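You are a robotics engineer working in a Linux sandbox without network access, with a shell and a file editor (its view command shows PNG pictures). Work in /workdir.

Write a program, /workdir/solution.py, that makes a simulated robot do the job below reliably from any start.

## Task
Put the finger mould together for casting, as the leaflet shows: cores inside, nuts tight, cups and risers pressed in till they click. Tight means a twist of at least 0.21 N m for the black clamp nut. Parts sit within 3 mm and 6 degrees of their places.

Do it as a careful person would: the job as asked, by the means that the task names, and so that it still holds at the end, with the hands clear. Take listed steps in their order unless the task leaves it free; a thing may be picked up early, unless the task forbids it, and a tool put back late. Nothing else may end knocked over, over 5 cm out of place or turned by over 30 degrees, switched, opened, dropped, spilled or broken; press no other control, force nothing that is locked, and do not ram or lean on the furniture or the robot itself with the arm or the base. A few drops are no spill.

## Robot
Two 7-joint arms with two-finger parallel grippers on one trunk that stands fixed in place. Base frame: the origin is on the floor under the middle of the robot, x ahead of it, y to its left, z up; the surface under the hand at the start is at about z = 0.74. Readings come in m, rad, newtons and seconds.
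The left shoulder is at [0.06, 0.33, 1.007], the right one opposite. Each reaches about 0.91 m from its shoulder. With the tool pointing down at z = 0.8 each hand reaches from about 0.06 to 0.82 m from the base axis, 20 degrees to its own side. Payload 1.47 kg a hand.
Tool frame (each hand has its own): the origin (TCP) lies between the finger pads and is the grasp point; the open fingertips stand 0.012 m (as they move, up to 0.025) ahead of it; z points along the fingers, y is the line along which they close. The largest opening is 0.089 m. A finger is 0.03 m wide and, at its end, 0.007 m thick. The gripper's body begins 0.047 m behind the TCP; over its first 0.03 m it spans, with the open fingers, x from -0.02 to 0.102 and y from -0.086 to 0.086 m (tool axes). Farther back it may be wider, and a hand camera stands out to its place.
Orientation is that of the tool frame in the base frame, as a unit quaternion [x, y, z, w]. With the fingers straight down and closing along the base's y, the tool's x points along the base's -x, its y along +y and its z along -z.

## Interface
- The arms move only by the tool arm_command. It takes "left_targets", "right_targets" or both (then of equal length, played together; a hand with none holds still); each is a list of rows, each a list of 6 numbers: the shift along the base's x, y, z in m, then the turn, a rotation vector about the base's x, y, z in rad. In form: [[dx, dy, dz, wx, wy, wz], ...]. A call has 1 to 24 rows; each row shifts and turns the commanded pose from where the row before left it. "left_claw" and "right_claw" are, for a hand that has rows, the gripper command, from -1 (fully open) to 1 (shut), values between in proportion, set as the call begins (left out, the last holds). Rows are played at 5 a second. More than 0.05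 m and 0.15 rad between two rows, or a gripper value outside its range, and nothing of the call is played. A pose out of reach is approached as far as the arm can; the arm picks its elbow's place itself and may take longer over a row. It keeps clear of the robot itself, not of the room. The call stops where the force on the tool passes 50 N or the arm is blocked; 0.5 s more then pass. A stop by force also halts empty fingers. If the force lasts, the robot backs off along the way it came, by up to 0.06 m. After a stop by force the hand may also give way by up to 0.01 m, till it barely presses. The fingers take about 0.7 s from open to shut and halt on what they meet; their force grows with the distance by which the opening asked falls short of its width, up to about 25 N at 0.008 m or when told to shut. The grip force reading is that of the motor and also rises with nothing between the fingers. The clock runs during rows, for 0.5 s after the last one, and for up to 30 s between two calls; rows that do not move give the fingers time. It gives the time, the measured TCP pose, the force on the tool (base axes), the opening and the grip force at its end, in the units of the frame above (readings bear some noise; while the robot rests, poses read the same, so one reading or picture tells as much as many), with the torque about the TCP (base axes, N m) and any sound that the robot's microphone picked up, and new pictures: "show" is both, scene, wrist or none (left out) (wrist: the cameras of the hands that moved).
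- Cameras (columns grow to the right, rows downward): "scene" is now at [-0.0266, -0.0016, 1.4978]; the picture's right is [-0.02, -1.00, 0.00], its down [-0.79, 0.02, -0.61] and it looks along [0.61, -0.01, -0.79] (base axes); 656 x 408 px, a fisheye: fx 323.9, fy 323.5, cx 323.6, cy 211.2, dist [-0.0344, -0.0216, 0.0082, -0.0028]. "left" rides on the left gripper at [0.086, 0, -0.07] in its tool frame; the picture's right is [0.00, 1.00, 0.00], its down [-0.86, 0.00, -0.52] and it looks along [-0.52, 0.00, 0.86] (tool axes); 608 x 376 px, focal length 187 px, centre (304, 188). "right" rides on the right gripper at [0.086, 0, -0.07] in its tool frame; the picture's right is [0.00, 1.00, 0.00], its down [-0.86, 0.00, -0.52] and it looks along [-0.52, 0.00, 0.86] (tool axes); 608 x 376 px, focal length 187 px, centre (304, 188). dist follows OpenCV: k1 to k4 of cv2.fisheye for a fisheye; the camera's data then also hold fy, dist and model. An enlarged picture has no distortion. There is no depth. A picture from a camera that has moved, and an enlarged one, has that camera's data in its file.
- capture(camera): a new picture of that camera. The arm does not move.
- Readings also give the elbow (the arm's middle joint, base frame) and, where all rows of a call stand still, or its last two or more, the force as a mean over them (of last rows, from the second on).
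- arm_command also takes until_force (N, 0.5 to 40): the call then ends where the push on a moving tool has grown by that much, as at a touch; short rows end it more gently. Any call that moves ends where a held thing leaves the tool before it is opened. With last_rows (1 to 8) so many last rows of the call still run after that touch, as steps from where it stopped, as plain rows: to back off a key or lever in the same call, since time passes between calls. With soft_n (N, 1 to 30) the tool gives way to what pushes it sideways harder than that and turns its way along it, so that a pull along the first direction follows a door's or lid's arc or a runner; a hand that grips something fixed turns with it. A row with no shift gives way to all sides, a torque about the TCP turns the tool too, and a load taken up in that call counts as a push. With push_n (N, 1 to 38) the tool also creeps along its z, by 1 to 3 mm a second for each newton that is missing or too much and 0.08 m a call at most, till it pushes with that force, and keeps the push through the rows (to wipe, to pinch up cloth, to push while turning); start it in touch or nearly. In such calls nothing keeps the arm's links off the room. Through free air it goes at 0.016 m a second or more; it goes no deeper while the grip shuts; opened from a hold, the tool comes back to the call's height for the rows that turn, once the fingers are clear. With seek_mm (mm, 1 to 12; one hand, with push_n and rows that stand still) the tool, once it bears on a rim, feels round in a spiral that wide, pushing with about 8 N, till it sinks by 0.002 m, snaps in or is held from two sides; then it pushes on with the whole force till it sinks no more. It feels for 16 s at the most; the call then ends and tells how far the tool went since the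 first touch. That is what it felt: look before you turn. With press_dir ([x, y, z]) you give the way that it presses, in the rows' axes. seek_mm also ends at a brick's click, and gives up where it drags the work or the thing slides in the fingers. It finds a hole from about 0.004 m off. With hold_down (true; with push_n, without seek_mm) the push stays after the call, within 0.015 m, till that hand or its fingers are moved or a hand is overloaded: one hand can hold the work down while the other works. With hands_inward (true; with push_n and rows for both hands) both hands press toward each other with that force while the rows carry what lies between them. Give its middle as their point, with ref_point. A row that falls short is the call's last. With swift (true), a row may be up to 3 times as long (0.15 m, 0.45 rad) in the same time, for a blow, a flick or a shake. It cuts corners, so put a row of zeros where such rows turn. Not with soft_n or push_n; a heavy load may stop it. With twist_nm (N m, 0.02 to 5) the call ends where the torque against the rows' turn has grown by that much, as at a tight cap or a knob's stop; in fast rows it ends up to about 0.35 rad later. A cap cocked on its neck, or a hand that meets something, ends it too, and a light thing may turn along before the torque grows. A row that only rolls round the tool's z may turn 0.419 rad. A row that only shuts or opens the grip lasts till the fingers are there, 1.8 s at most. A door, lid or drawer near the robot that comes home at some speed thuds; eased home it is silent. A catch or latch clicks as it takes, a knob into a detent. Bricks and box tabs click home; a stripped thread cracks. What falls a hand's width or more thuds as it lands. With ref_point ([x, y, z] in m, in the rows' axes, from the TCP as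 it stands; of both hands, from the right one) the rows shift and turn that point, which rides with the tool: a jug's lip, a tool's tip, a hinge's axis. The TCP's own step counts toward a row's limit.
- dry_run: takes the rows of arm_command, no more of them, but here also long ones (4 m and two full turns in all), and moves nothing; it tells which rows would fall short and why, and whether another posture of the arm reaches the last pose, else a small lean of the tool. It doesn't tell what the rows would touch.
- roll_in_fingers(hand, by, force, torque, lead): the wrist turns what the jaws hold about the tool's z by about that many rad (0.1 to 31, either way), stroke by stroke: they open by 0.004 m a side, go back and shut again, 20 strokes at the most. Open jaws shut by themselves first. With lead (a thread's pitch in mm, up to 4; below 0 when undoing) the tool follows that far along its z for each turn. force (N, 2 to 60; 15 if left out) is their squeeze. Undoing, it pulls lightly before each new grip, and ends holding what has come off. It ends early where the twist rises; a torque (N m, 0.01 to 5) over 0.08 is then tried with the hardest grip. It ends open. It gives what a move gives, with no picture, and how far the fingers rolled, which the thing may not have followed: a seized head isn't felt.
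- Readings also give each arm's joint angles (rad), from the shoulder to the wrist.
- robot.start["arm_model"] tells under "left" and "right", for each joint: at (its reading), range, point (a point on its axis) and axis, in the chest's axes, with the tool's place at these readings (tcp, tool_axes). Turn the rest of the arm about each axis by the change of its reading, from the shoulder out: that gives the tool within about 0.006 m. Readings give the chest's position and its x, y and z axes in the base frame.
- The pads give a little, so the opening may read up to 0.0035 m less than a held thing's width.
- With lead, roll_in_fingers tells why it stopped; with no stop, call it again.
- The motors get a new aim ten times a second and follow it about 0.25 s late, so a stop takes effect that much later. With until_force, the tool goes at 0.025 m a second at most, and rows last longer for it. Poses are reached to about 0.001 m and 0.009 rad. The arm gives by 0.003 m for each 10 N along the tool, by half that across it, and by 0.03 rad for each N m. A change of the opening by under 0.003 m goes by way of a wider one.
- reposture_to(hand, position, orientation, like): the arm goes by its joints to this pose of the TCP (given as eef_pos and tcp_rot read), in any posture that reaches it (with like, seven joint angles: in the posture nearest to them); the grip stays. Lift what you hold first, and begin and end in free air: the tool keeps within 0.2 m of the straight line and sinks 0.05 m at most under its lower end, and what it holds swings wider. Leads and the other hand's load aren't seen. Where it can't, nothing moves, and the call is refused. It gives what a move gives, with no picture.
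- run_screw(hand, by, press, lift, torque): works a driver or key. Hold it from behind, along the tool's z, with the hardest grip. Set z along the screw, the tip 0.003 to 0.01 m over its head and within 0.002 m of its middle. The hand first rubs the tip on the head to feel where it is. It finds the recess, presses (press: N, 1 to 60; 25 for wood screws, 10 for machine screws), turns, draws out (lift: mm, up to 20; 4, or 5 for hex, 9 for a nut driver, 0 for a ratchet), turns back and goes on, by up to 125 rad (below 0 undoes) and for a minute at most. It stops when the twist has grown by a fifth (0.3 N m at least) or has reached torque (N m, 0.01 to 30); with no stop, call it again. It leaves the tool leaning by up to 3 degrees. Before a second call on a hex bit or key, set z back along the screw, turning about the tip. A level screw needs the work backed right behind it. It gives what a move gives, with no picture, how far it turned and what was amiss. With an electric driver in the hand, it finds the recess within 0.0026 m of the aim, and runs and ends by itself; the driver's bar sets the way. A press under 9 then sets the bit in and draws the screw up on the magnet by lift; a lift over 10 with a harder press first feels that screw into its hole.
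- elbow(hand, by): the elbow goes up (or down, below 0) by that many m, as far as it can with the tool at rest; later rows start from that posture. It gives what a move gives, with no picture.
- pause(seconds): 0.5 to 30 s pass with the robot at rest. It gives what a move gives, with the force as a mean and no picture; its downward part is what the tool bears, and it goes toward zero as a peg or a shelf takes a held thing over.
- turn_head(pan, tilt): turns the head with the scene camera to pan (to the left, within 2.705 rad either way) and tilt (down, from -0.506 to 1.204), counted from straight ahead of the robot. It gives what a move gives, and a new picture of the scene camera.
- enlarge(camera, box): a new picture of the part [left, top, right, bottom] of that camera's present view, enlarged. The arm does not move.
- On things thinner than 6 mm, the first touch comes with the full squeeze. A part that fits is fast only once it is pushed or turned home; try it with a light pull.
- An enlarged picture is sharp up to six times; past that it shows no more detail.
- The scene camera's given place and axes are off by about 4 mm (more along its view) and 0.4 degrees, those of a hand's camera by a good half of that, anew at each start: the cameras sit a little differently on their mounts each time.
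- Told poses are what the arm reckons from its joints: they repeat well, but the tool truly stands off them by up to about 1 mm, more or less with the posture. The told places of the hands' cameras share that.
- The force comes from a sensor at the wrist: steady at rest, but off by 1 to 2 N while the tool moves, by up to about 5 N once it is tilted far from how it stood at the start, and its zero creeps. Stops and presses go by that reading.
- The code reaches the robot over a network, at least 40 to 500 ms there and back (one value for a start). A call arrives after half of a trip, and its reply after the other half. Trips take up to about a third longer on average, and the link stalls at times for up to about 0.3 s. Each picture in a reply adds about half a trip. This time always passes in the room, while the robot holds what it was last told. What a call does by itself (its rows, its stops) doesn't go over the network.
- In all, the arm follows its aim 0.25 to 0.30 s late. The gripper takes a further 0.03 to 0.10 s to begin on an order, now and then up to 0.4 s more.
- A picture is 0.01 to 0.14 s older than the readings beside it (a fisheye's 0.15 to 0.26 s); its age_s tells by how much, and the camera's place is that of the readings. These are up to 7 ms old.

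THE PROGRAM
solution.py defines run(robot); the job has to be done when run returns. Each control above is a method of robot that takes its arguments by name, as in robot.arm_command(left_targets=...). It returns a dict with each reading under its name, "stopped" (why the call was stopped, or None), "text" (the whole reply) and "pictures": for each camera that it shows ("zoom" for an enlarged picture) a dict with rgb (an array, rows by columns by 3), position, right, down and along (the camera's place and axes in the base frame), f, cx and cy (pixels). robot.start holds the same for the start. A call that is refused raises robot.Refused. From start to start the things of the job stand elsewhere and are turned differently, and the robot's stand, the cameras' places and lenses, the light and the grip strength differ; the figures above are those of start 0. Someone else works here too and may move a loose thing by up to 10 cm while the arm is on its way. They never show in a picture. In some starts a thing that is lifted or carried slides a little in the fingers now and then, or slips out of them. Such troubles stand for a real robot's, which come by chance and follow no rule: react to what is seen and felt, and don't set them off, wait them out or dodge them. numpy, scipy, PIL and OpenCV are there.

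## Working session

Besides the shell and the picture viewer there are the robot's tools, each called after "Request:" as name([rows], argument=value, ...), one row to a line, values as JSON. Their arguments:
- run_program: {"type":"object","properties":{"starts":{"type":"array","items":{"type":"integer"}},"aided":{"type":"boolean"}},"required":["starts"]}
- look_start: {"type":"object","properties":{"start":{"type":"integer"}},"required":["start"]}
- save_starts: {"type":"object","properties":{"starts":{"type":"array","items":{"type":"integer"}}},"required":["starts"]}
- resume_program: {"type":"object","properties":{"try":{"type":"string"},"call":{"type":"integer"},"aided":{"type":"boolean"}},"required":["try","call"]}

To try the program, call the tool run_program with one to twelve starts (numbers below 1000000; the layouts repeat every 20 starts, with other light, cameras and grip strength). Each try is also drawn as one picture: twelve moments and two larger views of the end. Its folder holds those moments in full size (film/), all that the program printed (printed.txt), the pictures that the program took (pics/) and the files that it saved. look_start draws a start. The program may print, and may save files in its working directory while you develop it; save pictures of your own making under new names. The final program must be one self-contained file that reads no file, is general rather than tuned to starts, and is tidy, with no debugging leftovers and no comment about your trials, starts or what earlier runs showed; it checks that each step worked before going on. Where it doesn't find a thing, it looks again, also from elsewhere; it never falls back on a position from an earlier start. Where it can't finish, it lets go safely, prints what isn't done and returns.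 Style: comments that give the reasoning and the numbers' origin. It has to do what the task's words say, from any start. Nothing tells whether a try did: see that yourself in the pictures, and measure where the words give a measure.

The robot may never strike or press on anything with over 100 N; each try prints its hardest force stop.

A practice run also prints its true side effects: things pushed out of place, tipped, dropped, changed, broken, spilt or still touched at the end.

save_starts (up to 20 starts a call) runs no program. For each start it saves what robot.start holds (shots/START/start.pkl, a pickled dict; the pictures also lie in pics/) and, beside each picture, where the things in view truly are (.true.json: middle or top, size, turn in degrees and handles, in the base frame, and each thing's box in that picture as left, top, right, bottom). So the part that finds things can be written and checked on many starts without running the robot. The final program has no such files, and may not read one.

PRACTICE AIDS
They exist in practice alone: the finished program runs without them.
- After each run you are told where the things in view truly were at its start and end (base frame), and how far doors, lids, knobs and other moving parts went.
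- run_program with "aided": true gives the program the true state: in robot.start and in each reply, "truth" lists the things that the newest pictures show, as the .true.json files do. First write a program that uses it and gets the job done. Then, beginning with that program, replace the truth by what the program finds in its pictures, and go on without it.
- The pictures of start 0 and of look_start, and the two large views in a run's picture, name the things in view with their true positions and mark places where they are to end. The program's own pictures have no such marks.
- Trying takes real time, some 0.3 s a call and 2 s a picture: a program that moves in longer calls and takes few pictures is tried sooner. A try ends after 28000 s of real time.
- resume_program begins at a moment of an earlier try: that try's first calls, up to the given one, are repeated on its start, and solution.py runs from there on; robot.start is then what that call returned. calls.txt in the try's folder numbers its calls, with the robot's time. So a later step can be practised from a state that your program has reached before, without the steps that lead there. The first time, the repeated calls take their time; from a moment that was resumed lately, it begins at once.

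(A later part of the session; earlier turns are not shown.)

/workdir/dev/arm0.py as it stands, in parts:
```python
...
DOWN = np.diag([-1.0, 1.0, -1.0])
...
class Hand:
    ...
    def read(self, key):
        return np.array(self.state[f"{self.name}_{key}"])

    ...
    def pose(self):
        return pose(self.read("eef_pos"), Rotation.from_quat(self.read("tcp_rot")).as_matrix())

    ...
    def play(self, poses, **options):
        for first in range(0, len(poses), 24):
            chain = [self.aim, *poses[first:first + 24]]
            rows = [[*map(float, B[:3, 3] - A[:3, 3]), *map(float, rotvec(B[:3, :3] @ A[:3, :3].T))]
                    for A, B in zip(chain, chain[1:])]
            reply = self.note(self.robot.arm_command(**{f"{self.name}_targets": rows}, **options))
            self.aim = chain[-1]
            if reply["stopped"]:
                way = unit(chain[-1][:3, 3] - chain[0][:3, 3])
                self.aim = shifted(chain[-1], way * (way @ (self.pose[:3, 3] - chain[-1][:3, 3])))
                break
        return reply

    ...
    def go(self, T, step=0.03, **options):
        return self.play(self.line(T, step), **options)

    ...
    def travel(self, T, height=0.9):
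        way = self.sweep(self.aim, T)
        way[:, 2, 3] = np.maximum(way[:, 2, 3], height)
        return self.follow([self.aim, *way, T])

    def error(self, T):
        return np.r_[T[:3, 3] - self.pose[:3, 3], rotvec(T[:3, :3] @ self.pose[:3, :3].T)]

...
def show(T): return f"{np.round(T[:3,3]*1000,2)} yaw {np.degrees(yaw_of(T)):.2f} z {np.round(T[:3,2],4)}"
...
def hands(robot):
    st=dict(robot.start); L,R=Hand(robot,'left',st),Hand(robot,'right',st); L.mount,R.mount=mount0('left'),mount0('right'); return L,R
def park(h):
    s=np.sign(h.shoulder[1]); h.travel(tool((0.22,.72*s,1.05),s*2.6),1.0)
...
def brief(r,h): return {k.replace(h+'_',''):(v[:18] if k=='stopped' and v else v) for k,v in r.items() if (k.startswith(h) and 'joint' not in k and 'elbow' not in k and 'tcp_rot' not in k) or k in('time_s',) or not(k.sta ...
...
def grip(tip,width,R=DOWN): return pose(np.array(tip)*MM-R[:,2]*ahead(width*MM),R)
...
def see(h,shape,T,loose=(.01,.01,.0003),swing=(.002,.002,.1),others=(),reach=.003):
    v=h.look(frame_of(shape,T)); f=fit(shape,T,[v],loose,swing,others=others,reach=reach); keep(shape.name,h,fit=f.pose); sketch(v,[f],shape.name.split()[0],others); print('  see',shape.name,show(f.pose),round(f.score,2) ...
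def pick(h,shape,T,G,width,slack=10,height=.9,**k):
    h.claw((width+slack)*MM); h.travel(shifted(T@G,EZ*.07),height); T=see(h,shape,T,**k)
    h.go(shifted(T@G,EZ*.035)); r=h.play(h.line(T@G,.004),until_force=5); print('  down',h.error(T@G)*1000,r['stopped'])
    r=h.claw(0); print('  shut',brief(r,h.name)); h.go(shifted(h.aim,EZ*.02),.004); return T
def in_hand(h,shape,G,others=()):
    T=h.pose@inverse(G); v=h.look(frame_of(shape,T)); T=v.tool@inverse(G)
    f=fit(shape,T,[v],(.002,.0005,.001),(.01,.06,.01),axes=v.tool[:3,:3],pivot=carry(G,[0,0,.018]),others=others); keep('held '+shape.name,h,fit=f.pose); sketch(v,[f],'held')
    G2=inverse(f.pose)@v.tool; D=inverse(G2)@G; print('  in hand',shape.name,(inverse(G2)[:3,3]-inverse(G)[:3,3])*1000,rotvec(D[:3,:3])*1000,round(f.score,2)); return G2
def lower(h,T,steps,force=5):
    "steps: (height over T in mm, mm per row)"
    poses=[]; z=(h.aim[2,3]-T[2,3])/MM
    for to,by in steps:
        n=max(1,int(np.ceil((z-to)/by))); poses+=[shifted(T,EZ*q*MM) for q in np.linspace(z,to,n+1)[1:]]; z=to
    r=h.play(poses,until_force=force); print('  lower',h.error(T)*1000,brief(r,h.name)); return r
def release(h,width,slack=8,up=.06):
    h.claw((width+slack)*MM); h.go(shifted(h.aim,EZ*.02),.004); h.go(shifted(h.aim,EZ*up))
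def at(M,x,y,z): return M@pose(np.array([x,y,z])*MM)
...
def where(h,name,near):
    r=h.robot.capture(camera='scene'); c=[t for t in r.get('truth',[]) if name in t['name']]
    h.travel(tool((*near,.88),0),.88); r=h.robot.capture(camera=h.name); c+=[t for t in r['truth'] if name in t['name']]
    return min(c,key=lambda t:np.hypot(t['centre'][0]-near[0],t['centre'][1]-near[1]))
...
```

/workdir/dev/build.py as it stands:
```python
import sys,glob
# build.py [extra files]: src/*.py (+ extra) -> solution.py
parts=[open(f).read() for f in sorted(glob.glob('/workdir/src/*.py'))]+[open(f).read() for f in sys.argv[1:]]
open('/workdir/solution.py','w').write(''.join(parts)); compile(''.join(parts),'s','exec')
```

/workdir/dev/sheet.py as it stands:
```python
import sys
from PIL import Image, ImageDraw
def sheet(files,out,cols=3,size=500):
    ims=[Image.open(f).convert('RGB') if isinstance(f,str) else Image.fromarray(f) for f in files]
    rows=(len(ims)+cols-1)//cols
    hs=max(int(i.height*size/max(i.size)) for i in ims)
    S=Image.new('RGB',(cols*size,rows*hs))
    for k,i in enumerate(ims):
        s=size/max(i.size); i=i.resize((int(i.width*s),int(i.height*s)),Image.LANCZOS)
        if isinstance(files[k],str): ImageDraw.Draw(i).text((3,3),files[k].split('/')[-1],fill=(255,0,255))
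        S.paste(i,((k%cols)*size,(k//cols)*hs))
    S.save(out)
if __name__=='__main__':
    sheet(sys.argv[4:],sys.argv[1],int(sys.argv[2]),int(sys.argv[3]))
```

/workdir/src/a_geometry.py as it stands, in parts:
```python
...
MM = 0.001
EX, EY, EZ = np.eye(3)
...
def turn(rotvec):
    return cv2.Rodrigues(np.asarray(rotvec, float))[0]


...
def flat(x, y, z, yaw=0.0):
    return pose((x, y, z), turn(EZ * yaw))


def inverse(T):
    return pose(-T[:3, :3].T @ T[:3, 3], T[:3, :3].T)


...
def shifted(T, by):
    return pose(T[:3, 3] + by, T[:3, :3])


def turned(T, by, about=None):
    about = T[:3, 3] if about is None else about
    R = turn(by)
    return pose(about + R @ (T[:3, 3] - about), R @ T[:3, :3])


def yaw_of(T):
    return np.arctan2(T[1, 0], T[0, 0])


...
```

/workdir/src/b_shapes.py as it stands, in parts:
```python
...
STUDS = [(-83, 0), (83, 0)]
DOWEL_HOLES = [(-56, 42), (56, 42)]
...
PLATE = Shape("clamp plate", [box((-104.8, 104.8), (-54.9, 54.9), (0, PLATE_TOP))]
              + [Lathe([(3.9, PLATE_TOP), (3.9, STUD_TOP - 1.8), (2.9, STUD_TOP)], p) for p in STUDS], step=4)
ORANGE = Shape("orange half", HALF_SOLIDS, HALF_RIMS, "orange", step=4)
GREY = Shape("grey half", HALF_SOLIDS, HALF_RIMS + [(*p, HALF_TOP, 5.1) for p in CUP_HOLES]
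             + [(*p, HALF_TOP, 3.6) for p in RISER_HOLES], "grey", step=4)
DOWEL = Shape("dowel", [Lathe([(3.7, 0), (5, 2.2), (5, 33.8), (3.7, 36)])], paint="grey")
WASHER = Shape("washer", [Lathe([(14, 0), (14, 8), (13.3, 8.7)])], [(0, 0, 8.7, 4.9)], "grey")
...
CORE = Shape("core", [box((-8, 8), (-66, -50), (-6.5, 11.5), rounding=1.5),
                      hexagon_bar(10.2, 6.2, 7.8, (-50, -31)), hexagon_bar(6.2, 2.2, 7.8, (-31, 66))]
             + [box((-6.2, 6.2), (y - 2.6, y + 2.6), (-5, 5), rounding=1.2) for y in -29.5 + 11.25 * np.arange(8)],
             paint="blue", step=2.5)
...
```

```bash
cd /workdir
python - <<'E'
s=open('/workdir/src/b_shapes.py').read()
s=s.replace("(y - 2.6, y + 2.6), (-5, 5), rounding=1.2) for y in -29.5 + 11.25 * np.arange(8)","(y - 2.4, y + 2.4), (-5, 5), rounding=1) for y in np.linspace(-30.6, 49.4, 8)")
open('/workdir/src/b_shapes.py','w').write(s)
s=open('/workdir/dev/arm0.py').read()
s=s.replace("""            self.aim = chain[-1]
""","""            self.aim = chain[-1]
            if not options and not reply["stopped"]:
                e = -0.35 * self.error(self.aim)
                self.aim = shifted(turned(self.aim, e[3:]), e[:3])
""")
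s+='''
def seat(h,T,entry,push=6,steps=None):
    h.go(shifted(T,EZ*(entry+2)*MM)); print('  hover',h.error(shifted(T,EZ*(entry+2)*MM))*1000)
    r=lower(h,T,steps or [(entry-4,1),(5,2),(-2,1)],5)
    for k in range(3):
        if h.error(T)[2]>-.0015: break
        r=h.play([h.aim]*2,push_n=push,seek_mm=3); h.aim=h.pose; print('  seek',h.error(T)*1000,brief(r,h.name),r['stopped'])
'''
open('/workdir/dev/arm0.py','w').write(s)
E
cat > dev/x7.py <<'E'
def level(T,z): return flat(T[0,3],T[1,3],.74,yaw_of(T))
def half(L,shape,T,M,z,under,uz):
    G=grip((-85,0,2),38,turn(EZ*np.pi)@DOWN); pick(L,shape,T,G,38,12); over=66-z
    L.travel(shifted(at(M,0,0,z)@G,[-.14,0,(over+12)*MM]),.86); M=level(see(L,under,at(M,0,0,uz),others=[(shape,L.pose@inverse(G))]),0)
    goal=at(M,0,0,z); L.go(shifted(goal@G,EZ*(over+8)*MM)); G=in_hand(L,shape,G)
    seat(L,goal@G,over); release(L,38,10); return level(see(L,shape,goal,loose=.003,swing=.02),0)
def peg(h,shape,P,G,width,M,hole,top,entry,under,uz,yaw=0,slack=12,**k):
    pick(h,shape,flat(*P,.74,yaw),G,width,slack,.87)
    goal=at(M,*hole,top)@flat(0,0,0,np.pi/2)
    h.travel(shifted(goal@G,EZ*(entry+6)*MM),.87); G=in_hand(h,shape,G)
    M=level(see(h,under,at(M,0,0,uz),others=[(shape,h.pose@inverse(G))]),0); goal=at(M,*hole,top)@flat(0,0,0,np.pi/2)
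    seat(h,goal@G,entry,**k); return M,goal,G
def run(robot):
    L,R=hands(robot); park(R); M=flat(.525,.006,.74,-np.pi/2)
    M=half(L,ORANGE,flat(.381,.246,.74,np.radians(-97)),M,10,PLATE,0)
    for P,hole in (((.415,.109),DOWEL_HOLES[0]),((.316,.081),DOWEL_HOLES[1])):
        M,goal,G=peg(L,DOWEL,P,grip((0,0,21),10),10,M,hole,10,16,ORANGE,10); release(L,10,10,.04)
    park(L)
    for (P,yaw,pitch),x in zip((((.418,-.299,.7655),-88,0),((.456,-.224,.765),-121,7),((.481,-.402,.7465),-158,-1)),(0,-34,34)):
        T=flat(*P,np.radians(yaw))@pose(R=turn(EX*np.radians(pitch)))
        G=grip((0,-62,2.5),16,turn(EZ*np.pi/2)@DOWN); G=min((G,G@flat(0,0,0,np.pi)),key=lambda g:-g[1,0])
        pick(R,CORE,T,G,16,8,.87,loose=(.01,.01,.003),swing=.1)
        goal=at(M,x,-9.3,26); R.travel(shifted(goal@G,EZ*15*MM),.88); G=in_hand(R,CORE,G)
        M=level(see(R,ORANGE,at(M,0,0,10),others=[(CORE,R.pose@inverse(G))]),0); goal=at(M,x,-9.3,26)
        R.go(shifted(goal@G,EZ*8*MM)); lower(R,goal@G,[(-.5,1)],5); release(R,16,6,.05); see(R,CORE,goal,loose=.003,swing=.05,others=[(ORANGE,at(M,0,0,10))])
    park(R)
    M=half(L,GREY,flat(.551,.273,.74,np.radians(-96)),M,26,ORANGE,10)
    M,goal,G=peg(L,WASHER,(.428,-.046),grip((0,0,1.5),28),28,M,STUDS[0],42,24,GREY,26); release(L,28,10,.05)
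    print('M',show(M)); print(where(L,'nut',(.41,.07)))
E
python dev/build.py dev/arm0.py dev/x7.py
```

```text
(no output)
```

Request:
run_program(starts=[0], aided=true)

```text
start 0: the program crashed; ended at 319 s after 141 calls; force stops 0; side effects: none; picture: runs/013_start0/film.png
truly, at the start (base frame, m): clamp plate middle [0.525, 0.005, 0.773], turned -90.0 degrees; orange mould half middle [0.381, 0.246, 0.748], turned -97.0 degrees; grey mould half middle [0.551, 0.273, 0.748], turned -96.0 degrees; finger core middle [0.418, -0.299, 0.767], turned -88.0 degrees; finger core middle [0.456, -0.224, 0.766], turned -121.0 degrees; finger core middle [0.481, -0.402, 0.748], turned -158.0 degrees; steel dowel middle [0.415, 0.109, 0.758], turned 147.0 degrees; clamp washer middle [0.428, -0.046, 0.744], turned -143.0 degrees; steel dowel middle [0.316, 0.081, 0.758], turned -54.0 degrees; clamp washer middle [0.527, -0.405, 0.744], turned -173.0 degrees; pouring cup middle [0.553, -0.126, 0.751], turned -167.0 degrees; vent riser middle [0.601, 0.14, 0.761], turned 0.0 degrees; pouring cup middle [0.637, 0.0, 0.758], turned -18.0 degrees; vent riser middle [0.651, -0.242, 0.761], turned -28.0 degrees; pouring cup middle [0.545, -0.352, 0.752], turned -34.0 degrees; vent riser middle [0.6, -0.12, 0.746], turned -11.0 degrees
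truly, at the end (base frame, m): clamp plate middle [0.522, 0.006, 0.773], turned -88.0 degrees; orange mould half middle [0.522, 0.006, 0.758], turned -89.0 degrees; grey mould half middle [0.51, 0.007, 0.79], turned -97.0 degrees; finger core middle [0.514, 0.006, 0.768], turned -89.0 degrees; finger core middle [0.514, 0.04, 0.768], turned -89.0 degrees; finger core middle [0.514, -0.028, 0.769], turned -89.0 degrees; clamp washer middle [0.52, 0.089, 0.803], turned -140.0 degrees; clamp washer middle [0.527, -0.405, 0.744], turned -173.0 degrees; pouring cup middle [0.553, -0.126, 0.751], turned -167.0 degrees; pouring cup middle [0.637, 0.0, 0.758], turned -18.0 degrees; vent riser middle [0.651, -0.242, 0.761], turned -28.0 degrees; pouring cup middle [0.55, -0.354, 0.752], turned -38.0 degrees; vent riser middle [0.6, -0.12, 0.746], turned -11.0 degrees; black clamp nut middle [0.426, 0.045, 0.75], turned 91.0 degrees; black clamp nut middle [0.351, -0.089, 0.75], turned 36.0 degrees; dowel block middle [0.342, 0.005, 0.748], turned -90.0 degrees
1], 'mean force': [0.05, -0.08, 0.05], 'moment': [0.0, 0.04, 0.01], 'opening': 0.0277, 'gripper_force': 24.1}
  in hand washer [-1.097  0.8   -0.398] [-0.6   -9.595 -0.005] 0.97
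  see grey half [520.43   8.01 766.  ] yaw -90.94 z [-0.  0.  1.] 0.16
  hover [-0.267  0.028  0.241 -0.52   1.603 -2.362]
  lower [  0.033   0.328 -23.759  -0.537  -0.397  -2.362] {'stopped': 'stopped in row 4 (', 'time_s': 277.4, 'eef_pos': [0.5209, 0.0899, 0.8319], 'contact_force': [0.1, -0.2, 0.3], 'moment': [0.02, 0.01, 0.01], 'opening': 0.0277, 'gripper_force': 25.2}
  seek [ -0.967   1.028 -15.759   7.554   9.538  -0.403] {'stopped': 'stopped in row 2 (', 'time_s': 281.2, 'eef_pos': [0.5219, 0.0892, 0.8239], 'contact_force': [0.2, -0.3, 1.1], 'mean force': [-0.38, 0.29, 4.71], 'moment': [-0.01, -0.01, 0.02], 'opening': 0.0277, 'gripper_force': 24.9, 'the left tool went since the first touch': [0.0006, -0.0006, -0.0076]} stopped in row 2 (left hand): it sank and bears again, or is held from two sides; the commanded pose is now the measured one
  seek [  0.633   1.128 -15.359  23.934  29.425  41.554] {'stopped': None, 'time_s': 298.7, 'eef_pos': [0.5203, 0.0891, 0.8235], 'contact_force': [1.7, 0.0, 9.2], 'mean force': [-0.59, -0.45, 5.58], 'moment': [-0.18, -0.15, -0.02], 'opening': 0.0271, 'gripper_force': 24.7, 'the left tool went since the first touch': [-0.0018, -0.0001, -0.0006]} None
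  seek [  2.133   0.328 -16.659   7.748  13.543  33.586] {'stopped': 'stopped in row 2 (', 'time_s': 311.0, 'eef_pos': [0.5188, 0.0899, 0.8248], 'contact_force': [1.1, -0.8, 1.5], 'mean force': [0.96, -0.13, 5.74], 'moment': [-0.01, 0.02, 0.01], 'opening': 0.0271, 'gripper_force': 25.1, 'the left tool went since the first touch': [-0.0014, 0.0008, 0.0012]} stopped in row 2 (left hand): it sank and bears again, or is held from two sides; the commanded pose is now the measured one
M [520.43   8.01 740.  ] yaw -90.94 z [0. 0. 1.]
Traceback (most recent call last):
  File "solution.py", line 681, in run
    print('M',show(M)); print(where(L,'nut',(.41,.07)))
                              ~~~~~^^^^^^^^^^^^^^^^^^^
  File "solution.py", line 641, in where
    return min(c,key=lambda t:np.hypot(t['centre'][0]-near[0],t['centre'][1]-near[1]))
ValueError: min() iterable argument is empty
```

```bash
cd /workdir; cat > dev/pr.sh <<'E'
grep -v "^left_\|^right_" $1/printed.txt | sed -e "s/'eef_pos': \[[^]]*\], //; s/'contact_force'/F/; s/'mean force'/mF/; s/, 'gripper_force': [0-9.]*//; s/'stopped': //; s/stopped in row/row/g"
E
sh dev/pr.sh runs/013_start0 | grep -v "shut\|down" | cut -c1-330; tail -1 runs/013_start0/calls.txt
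```

```text
  see orange half [380.82 246.94 740.07] yaw -97.24 z [0. 0. 1.] 0.95
  see clamp plate [525.05   6.95 740.01] yaw -90.03 z [0. 0. 1.] 0.91
  in hand orange half [ 0.527  0.656 -0.821] [-4.358  5.863  0.493] 0.91
  hover [-0.1   -0.072  0.406  4.46  -0.1   -5.687]
  lower [  0.1     0.328 -39.994   0.198  -1.539   2.786] {'row 15 ', 'time_s': 30.4, F: [0.2, -0.8, -1.5], 'moment': [0.14, 0.02, 0.01], 'opening': 0.038}
  seek [ 1.5    0.828 -0.094  3.038 -4.355 -1.458] {'row 2 (', 'time_s': 38.3, F: [0.2, -0.5, -1.2], mF: [-0.83, -0.2, 1.58], 'moment': [0.13, -0.01, 0.02], 'opening': 0.038, 'the left tool went since the first touch': [-0.0015, -0.0005, -0.0398]} row 2 (left hand): it sank and bears again, or is held from two sides; the command
  see orange half [524.14   5.94 750.13] yaw -89.88 z [0.003 0.001 1.   ] 0.88
  see dowel [414.69 109.85 740.  ] yaw 0.00 z [ 0. -0.  1.] 0.99
  in hand dowel [-0.638  0.953 -0.347] [-2.702  9.545  0.01 ] 0.96
  see orange half [524.47   6.12 750.11] yaw -89.85 z [0. 0. 1.] 0.91
  hover [ 0.349  0.801 -0.407 -0.702  0.454  2.659]
  lower [-0.451 -0.299  0.093 -2.69  -1.551  0.652] {None, 'time_s': 67.6, F: [-1.2, 0.6, 3.9], 'moment': [0.04, 0.11, 0.01], 'opening': 0.0099}
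  see dowel [316.76  81.92 739.99] yaw -0.00 z [ 0. -0.  1.] 0.98
  in hand dowel [0.807 0.56  0.075] [ 8.192  2.886 -0.024] 0.78
  see orange half [524.21   6.16 750.04] yaw -89.84 z [-0.  0.  1.] 0.84
  hover [0.343 0.141 0.116 4.19  1.12  2.827]
  lower [-0.257  0.341 -0.184 -3.812  3.108  2.823] {None, 'time_s': 95.0, F: [-1.5, 0.6, 3.6], 'moment': [0.09, 0.02, 0.0], 'opening': 0.0099}
  see core [ 418.74 -298.74  765.39] yaw -88.27 z [-0.013  0.003  1.   ] 0.76
  in hand core [-0.752 -0.158  0.109] [ 0.855  4.226 -5.833] 0.78
  see orange half [524.74   5.88 750.17] yaw -89.73 z [-0. -0.  1.] 0.85
  lower [-0.987 -0.218 -1.033  1.149  6.225  4.787] {None, 'time_s': 129.3, F: [0.2, 0.3, 2.1], 'moment': [-0.06, -0.24, 0.01], 'opening': 0.0158}
  see core [516.43   6.19 766.75] yaw -89.74 z [-0.032 -0.008  1.   ] 0.87
  see core [ 456.37 -223.48  763.92] yaw -120.94 z [-0.132  0.024  0.991] 0.74
  in hand core [-0.75   0.58  -0.382] [-0.409  2.262  3.652] 0.8
  see orange half [524.82   5.75 750.  ] yaw -89.77 z [-0. -0.  1.] 0.84
  lower [-0.811 -0.092 -1.043 -5.602  2.241  1.73 ] {None, 'time_s': 155.6, F: [0.5, -0.4, 1.2], 'moment': [0.03, -0.21, -0.02], 'opening': 0.0165}
  see core [515.47  39.91 766.95] yaw -89.78 z [-0.029 -0.002  1.   ] 0.85
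  see core [ 481.33 -401.72  746.62] yaw -157.33 z [ 0.009 -0.011  1.   ] 0.87
  in hand core [0.357 0.285 1.661] [  0.67  -28.868   1.312] 0.8
  see orange half [524.47   6.07 750.57] yaw -89.75 z [-0.    -0.001  1.   ] 0.84
  lower [-0.355  0.174 -1.051  1.383  5.131 -0.348] {'row 9 (', 'time_s': 184.0, F: [-0.4, -0.8, 1.7], 'moment': [0.0, -0.19, -0.07], 'opening': 0.0158}
  see core [515.97 -27.46 766.43] yaw -89.73 z [-0.024 -0.008  1.   ] 0.82
  see grey half [551.4  273.53 740.08] yaw -95.93 z [ 0. -0.  1.] 0.94
  see orange half [524.37   6.91 750.06] yaw -90.03 z [-0. -0.  1.] 0.83
  in hand grey half [ 2.7    1.598 -3.317] [-4.41  36.225 11.59 ] 0.41
  hover [ 1.697  1.432  0.772 10.74  -4.765 22.313]
  lower [ -0.403  -0.568 -25.128   6.506  -0.29    8.239] {'row 14 ', 'time_s': 221.1, F: [-3.6, 1.0, 0.3], 'moment': [-0.03, 0.12, -0.58], 'opening': 0.0413}
  seek [  0.997  -1.268 -16.728  35.856  48.858  38.91 ] {'row 2 (', 'time_s': 227.1, F: [0.1, -0.1, 0.4], mF: [-2.41, 0.58, 2.99], 'moment': [-0.01, -0.02, -0.23], 'opening': 0.0403, 'the left tool went since the first touch': [-0.0012, 0.0006, -0.0085]} row 2 (left hand): it sank and bears again, or is held from two sides; the
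  seek [  3.397  -2.268 -14.928  35.484  72.81  124.273] {None, 'time_s': 244.6, F: [-0.3, 0.0, 5.1], mF: [-0.18, -0.14, 3.82], 'moment': [-0.04, -0.25, -0.34], 'opening': 0.0383, 'the left tool went since the first touch': [-0.0025, 0.0013, -0.0012]} None
  seek [  3.497  -2.368 -14.728  41.127  75.699 125.827] {'row 2 (', 'time_s': 251.7, F: [1.6, -0.4, 1.1], mF: [0.49, -0.73, 4.55], 'moment': [0.07, -0.11, 0.0], 'opening': 0.038, 'the left tool went since the first touch': [-0.0001, 0.0002, -0.0002]} row 2 (left hand): it sank and bears again, or is held from two sides; the com
  see grey half [522.65   7.9  767.55] yaw -90.05 z [-0.003 -0.005  1.   ] 0.22
  see washer [428.3  -45.28 740.04] yaw 0.00 z [ 0. -0.  1.] 0.94
  in hand washer [-1.097  0.8   -0.398] [-0.6   -9.595 -0.005] 0.97
  see grey half [520.43   8.01 766.  ] yaw -90.94 z [-0.  0.  1.] 0.16
  hover [-0.267  0.028  0.241 -0.52   1.603 -2.362]
  lower [  0.033   0.328 -23.759  -0.537  -0.397  -2.362] {'row 4 (', 'time_s': 277.4, F: [0.1, -0.2, 0.3], 'moment': [0.02, 0.01, 0.01], 'opening': 0.0277}
  seek [ -0.967   1.028 -15.759   7.554   9.538  -0.403] {'row 2 (', 'time_s': 281.2, F: [0.2, -0.3, 1.1], mF: [-0.38, 0.29, 4.71], 'moment': [-0.01, -0.01, 0.02], 'opening': 0.0277, 'the left tool went since the first touch': [0.0006, -0.0006, -0.0076]} row 2 (left hand): it sank and bears again, or is held from two sides; the 
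  seek [  0.633   1.128 -15.359  23.934  29.425  41.554] {None, 'time_s': 298.7, F: [1.7, 0.0, 9.2], mF: [-0.59, -0.45, 5.58], 'moment': [-0.18, -0.15, -0.02], 'opening': 0.0271, 'the left tool went since the first touch': [-0.0018, -0.0001, -0.0006]} None
  seek [  2.133   0.328 -16.659   7.748  13.543  33.586] {'row 2 (', 'time_s': 311.0, F: [1.1, -0.8, 1.5], mF: [0.96, -0.13, 5.74], 'moment': [-0.01, 0.02, 0.01], 'opening': 0.0271, 'the left tool went since the first touch': [-0.0014, 0.0008, 0.0012]} row 2 (left hand): it sank and bears again, or is held from two sides; the co
M [520.43   8.01 740.  ] yaw -90.94 z [0. 0. 1.]
Traceback (most recent call last):
  File "solution.py", line 681, in run
    print('M',show(M)); print(where(L,'nut',(.41,.07)))
                              ~~~~~^^^^^^^^^^^^^^^^^^^
  File "solution.py", line 641, in where
    return min(c,key=lambda t:np.hypot(t['centre'][0]-near[0],t['centre'][1]-near[1]))
ValueError: min() iterable argument is empty
141 318.7 s capture
```

```bash
cd /workdir; ls runs/013_start0/v*.jpg | tr '\n' ' ' | sed 's#runs/013_start0/##g'; sh dev/pr.sh runs/013_start0 | grep shut | sed -n '7p' | cut -c1-200; python dev/sheet.py pics/a.png 3 520 $(ls runs/013_start0/v2[3-8]*.jpg)
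```

```text
v01_orange.jpg v02_clamp.jpg v03_held.jpg v04_orange.jpg v05_dowel.jpg v06_held.jpg v07_orange.jpg v08_dowel.jpg v09_held.jpg v10_orange.jpg v11_core.jpg v12_held.jpg v13_orange.jpg v14_core.jpg v15_core.jpg v16_held.jpg v17_orange.jpg v18_core.jpg v19_core.jpg v20_held.jpg v21_orange.jpg v22_core.jpg v23_grey.jpg v24_orange.jpg v25_held.jpg v26_grey.jpg v27_washer.jpg v28_held.jpg v29_grey.jpg   shut {None, 'time_s': 207.2, F: [0.5, 0.2, 0.3], mF: [-0.09, 0.01, 0.38], 'moment': [-0.09, 0.15, 0.01], 'opening': 0.038}
```

View /workdir/pics/a.png

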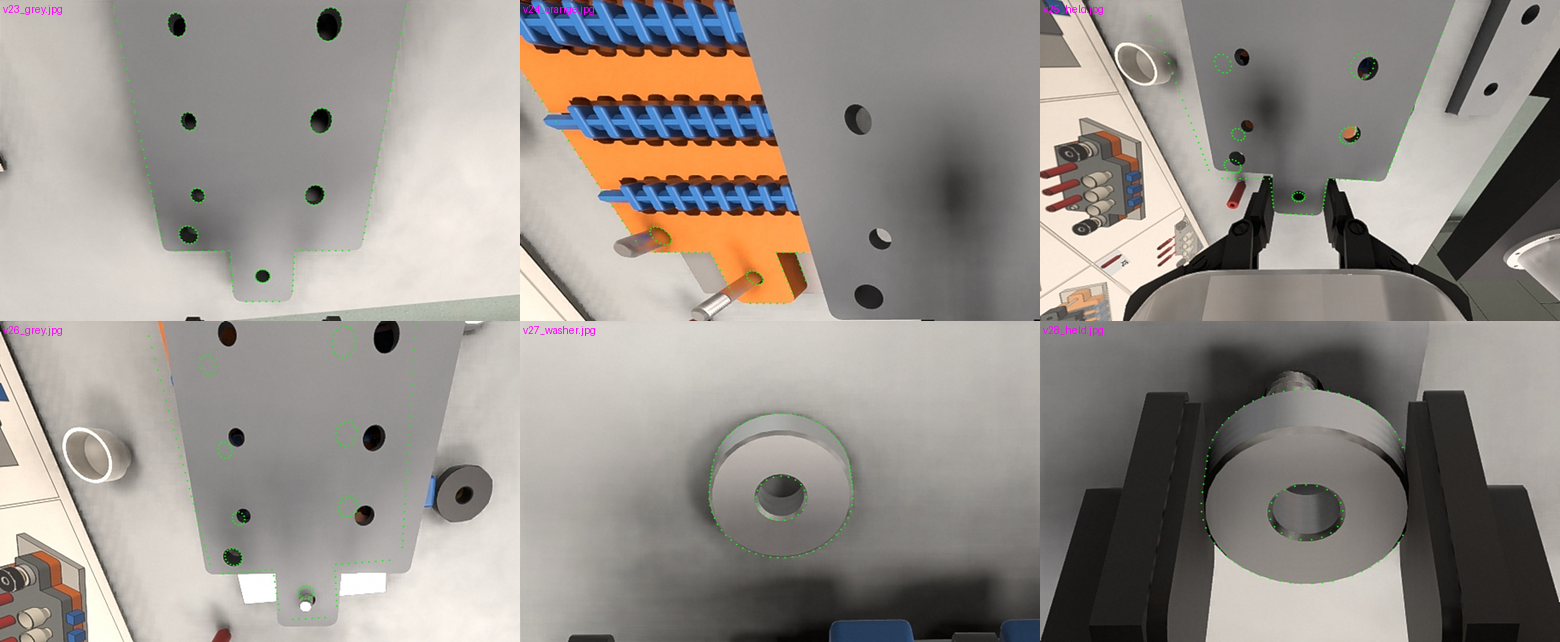

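```bash
cd /workdir; ls; ls src dev; wc -l src/* dev/*.py
```

```text
dev
pics
runs
shots
solution.py
src
start0
dev:
arm0.py
base0.py
build.py
cal0.pkl
dims.py
lib.py
meas.py
mosaic.py
pr.sh
sheet.py
x1.py
x2.py
x3.py
x4.py
x5.py
x6.py
x7.py

src:
a_geometry.py
b_shapes.py
c_vision.py
   76 src/a_geometry.py
  232 src/b_shapes.py
  137 src/c_vision.py
  207 dev/arm0.py
   43 dev/base0.py
    4 dev/build.py
   19 dev/dims.py
   26 dev/lib.py
   32 dev/meas.py
   12 dev/mosaic.py
   14 dev/sheet.py
   31 dev/x1.py
   28 dev/x2.py
   35 dev/x3.py
   24 dev/x4.py
   10 dev/x5.py
   20 dev/x6.py
   29 dev/x7.py
  979 total
```

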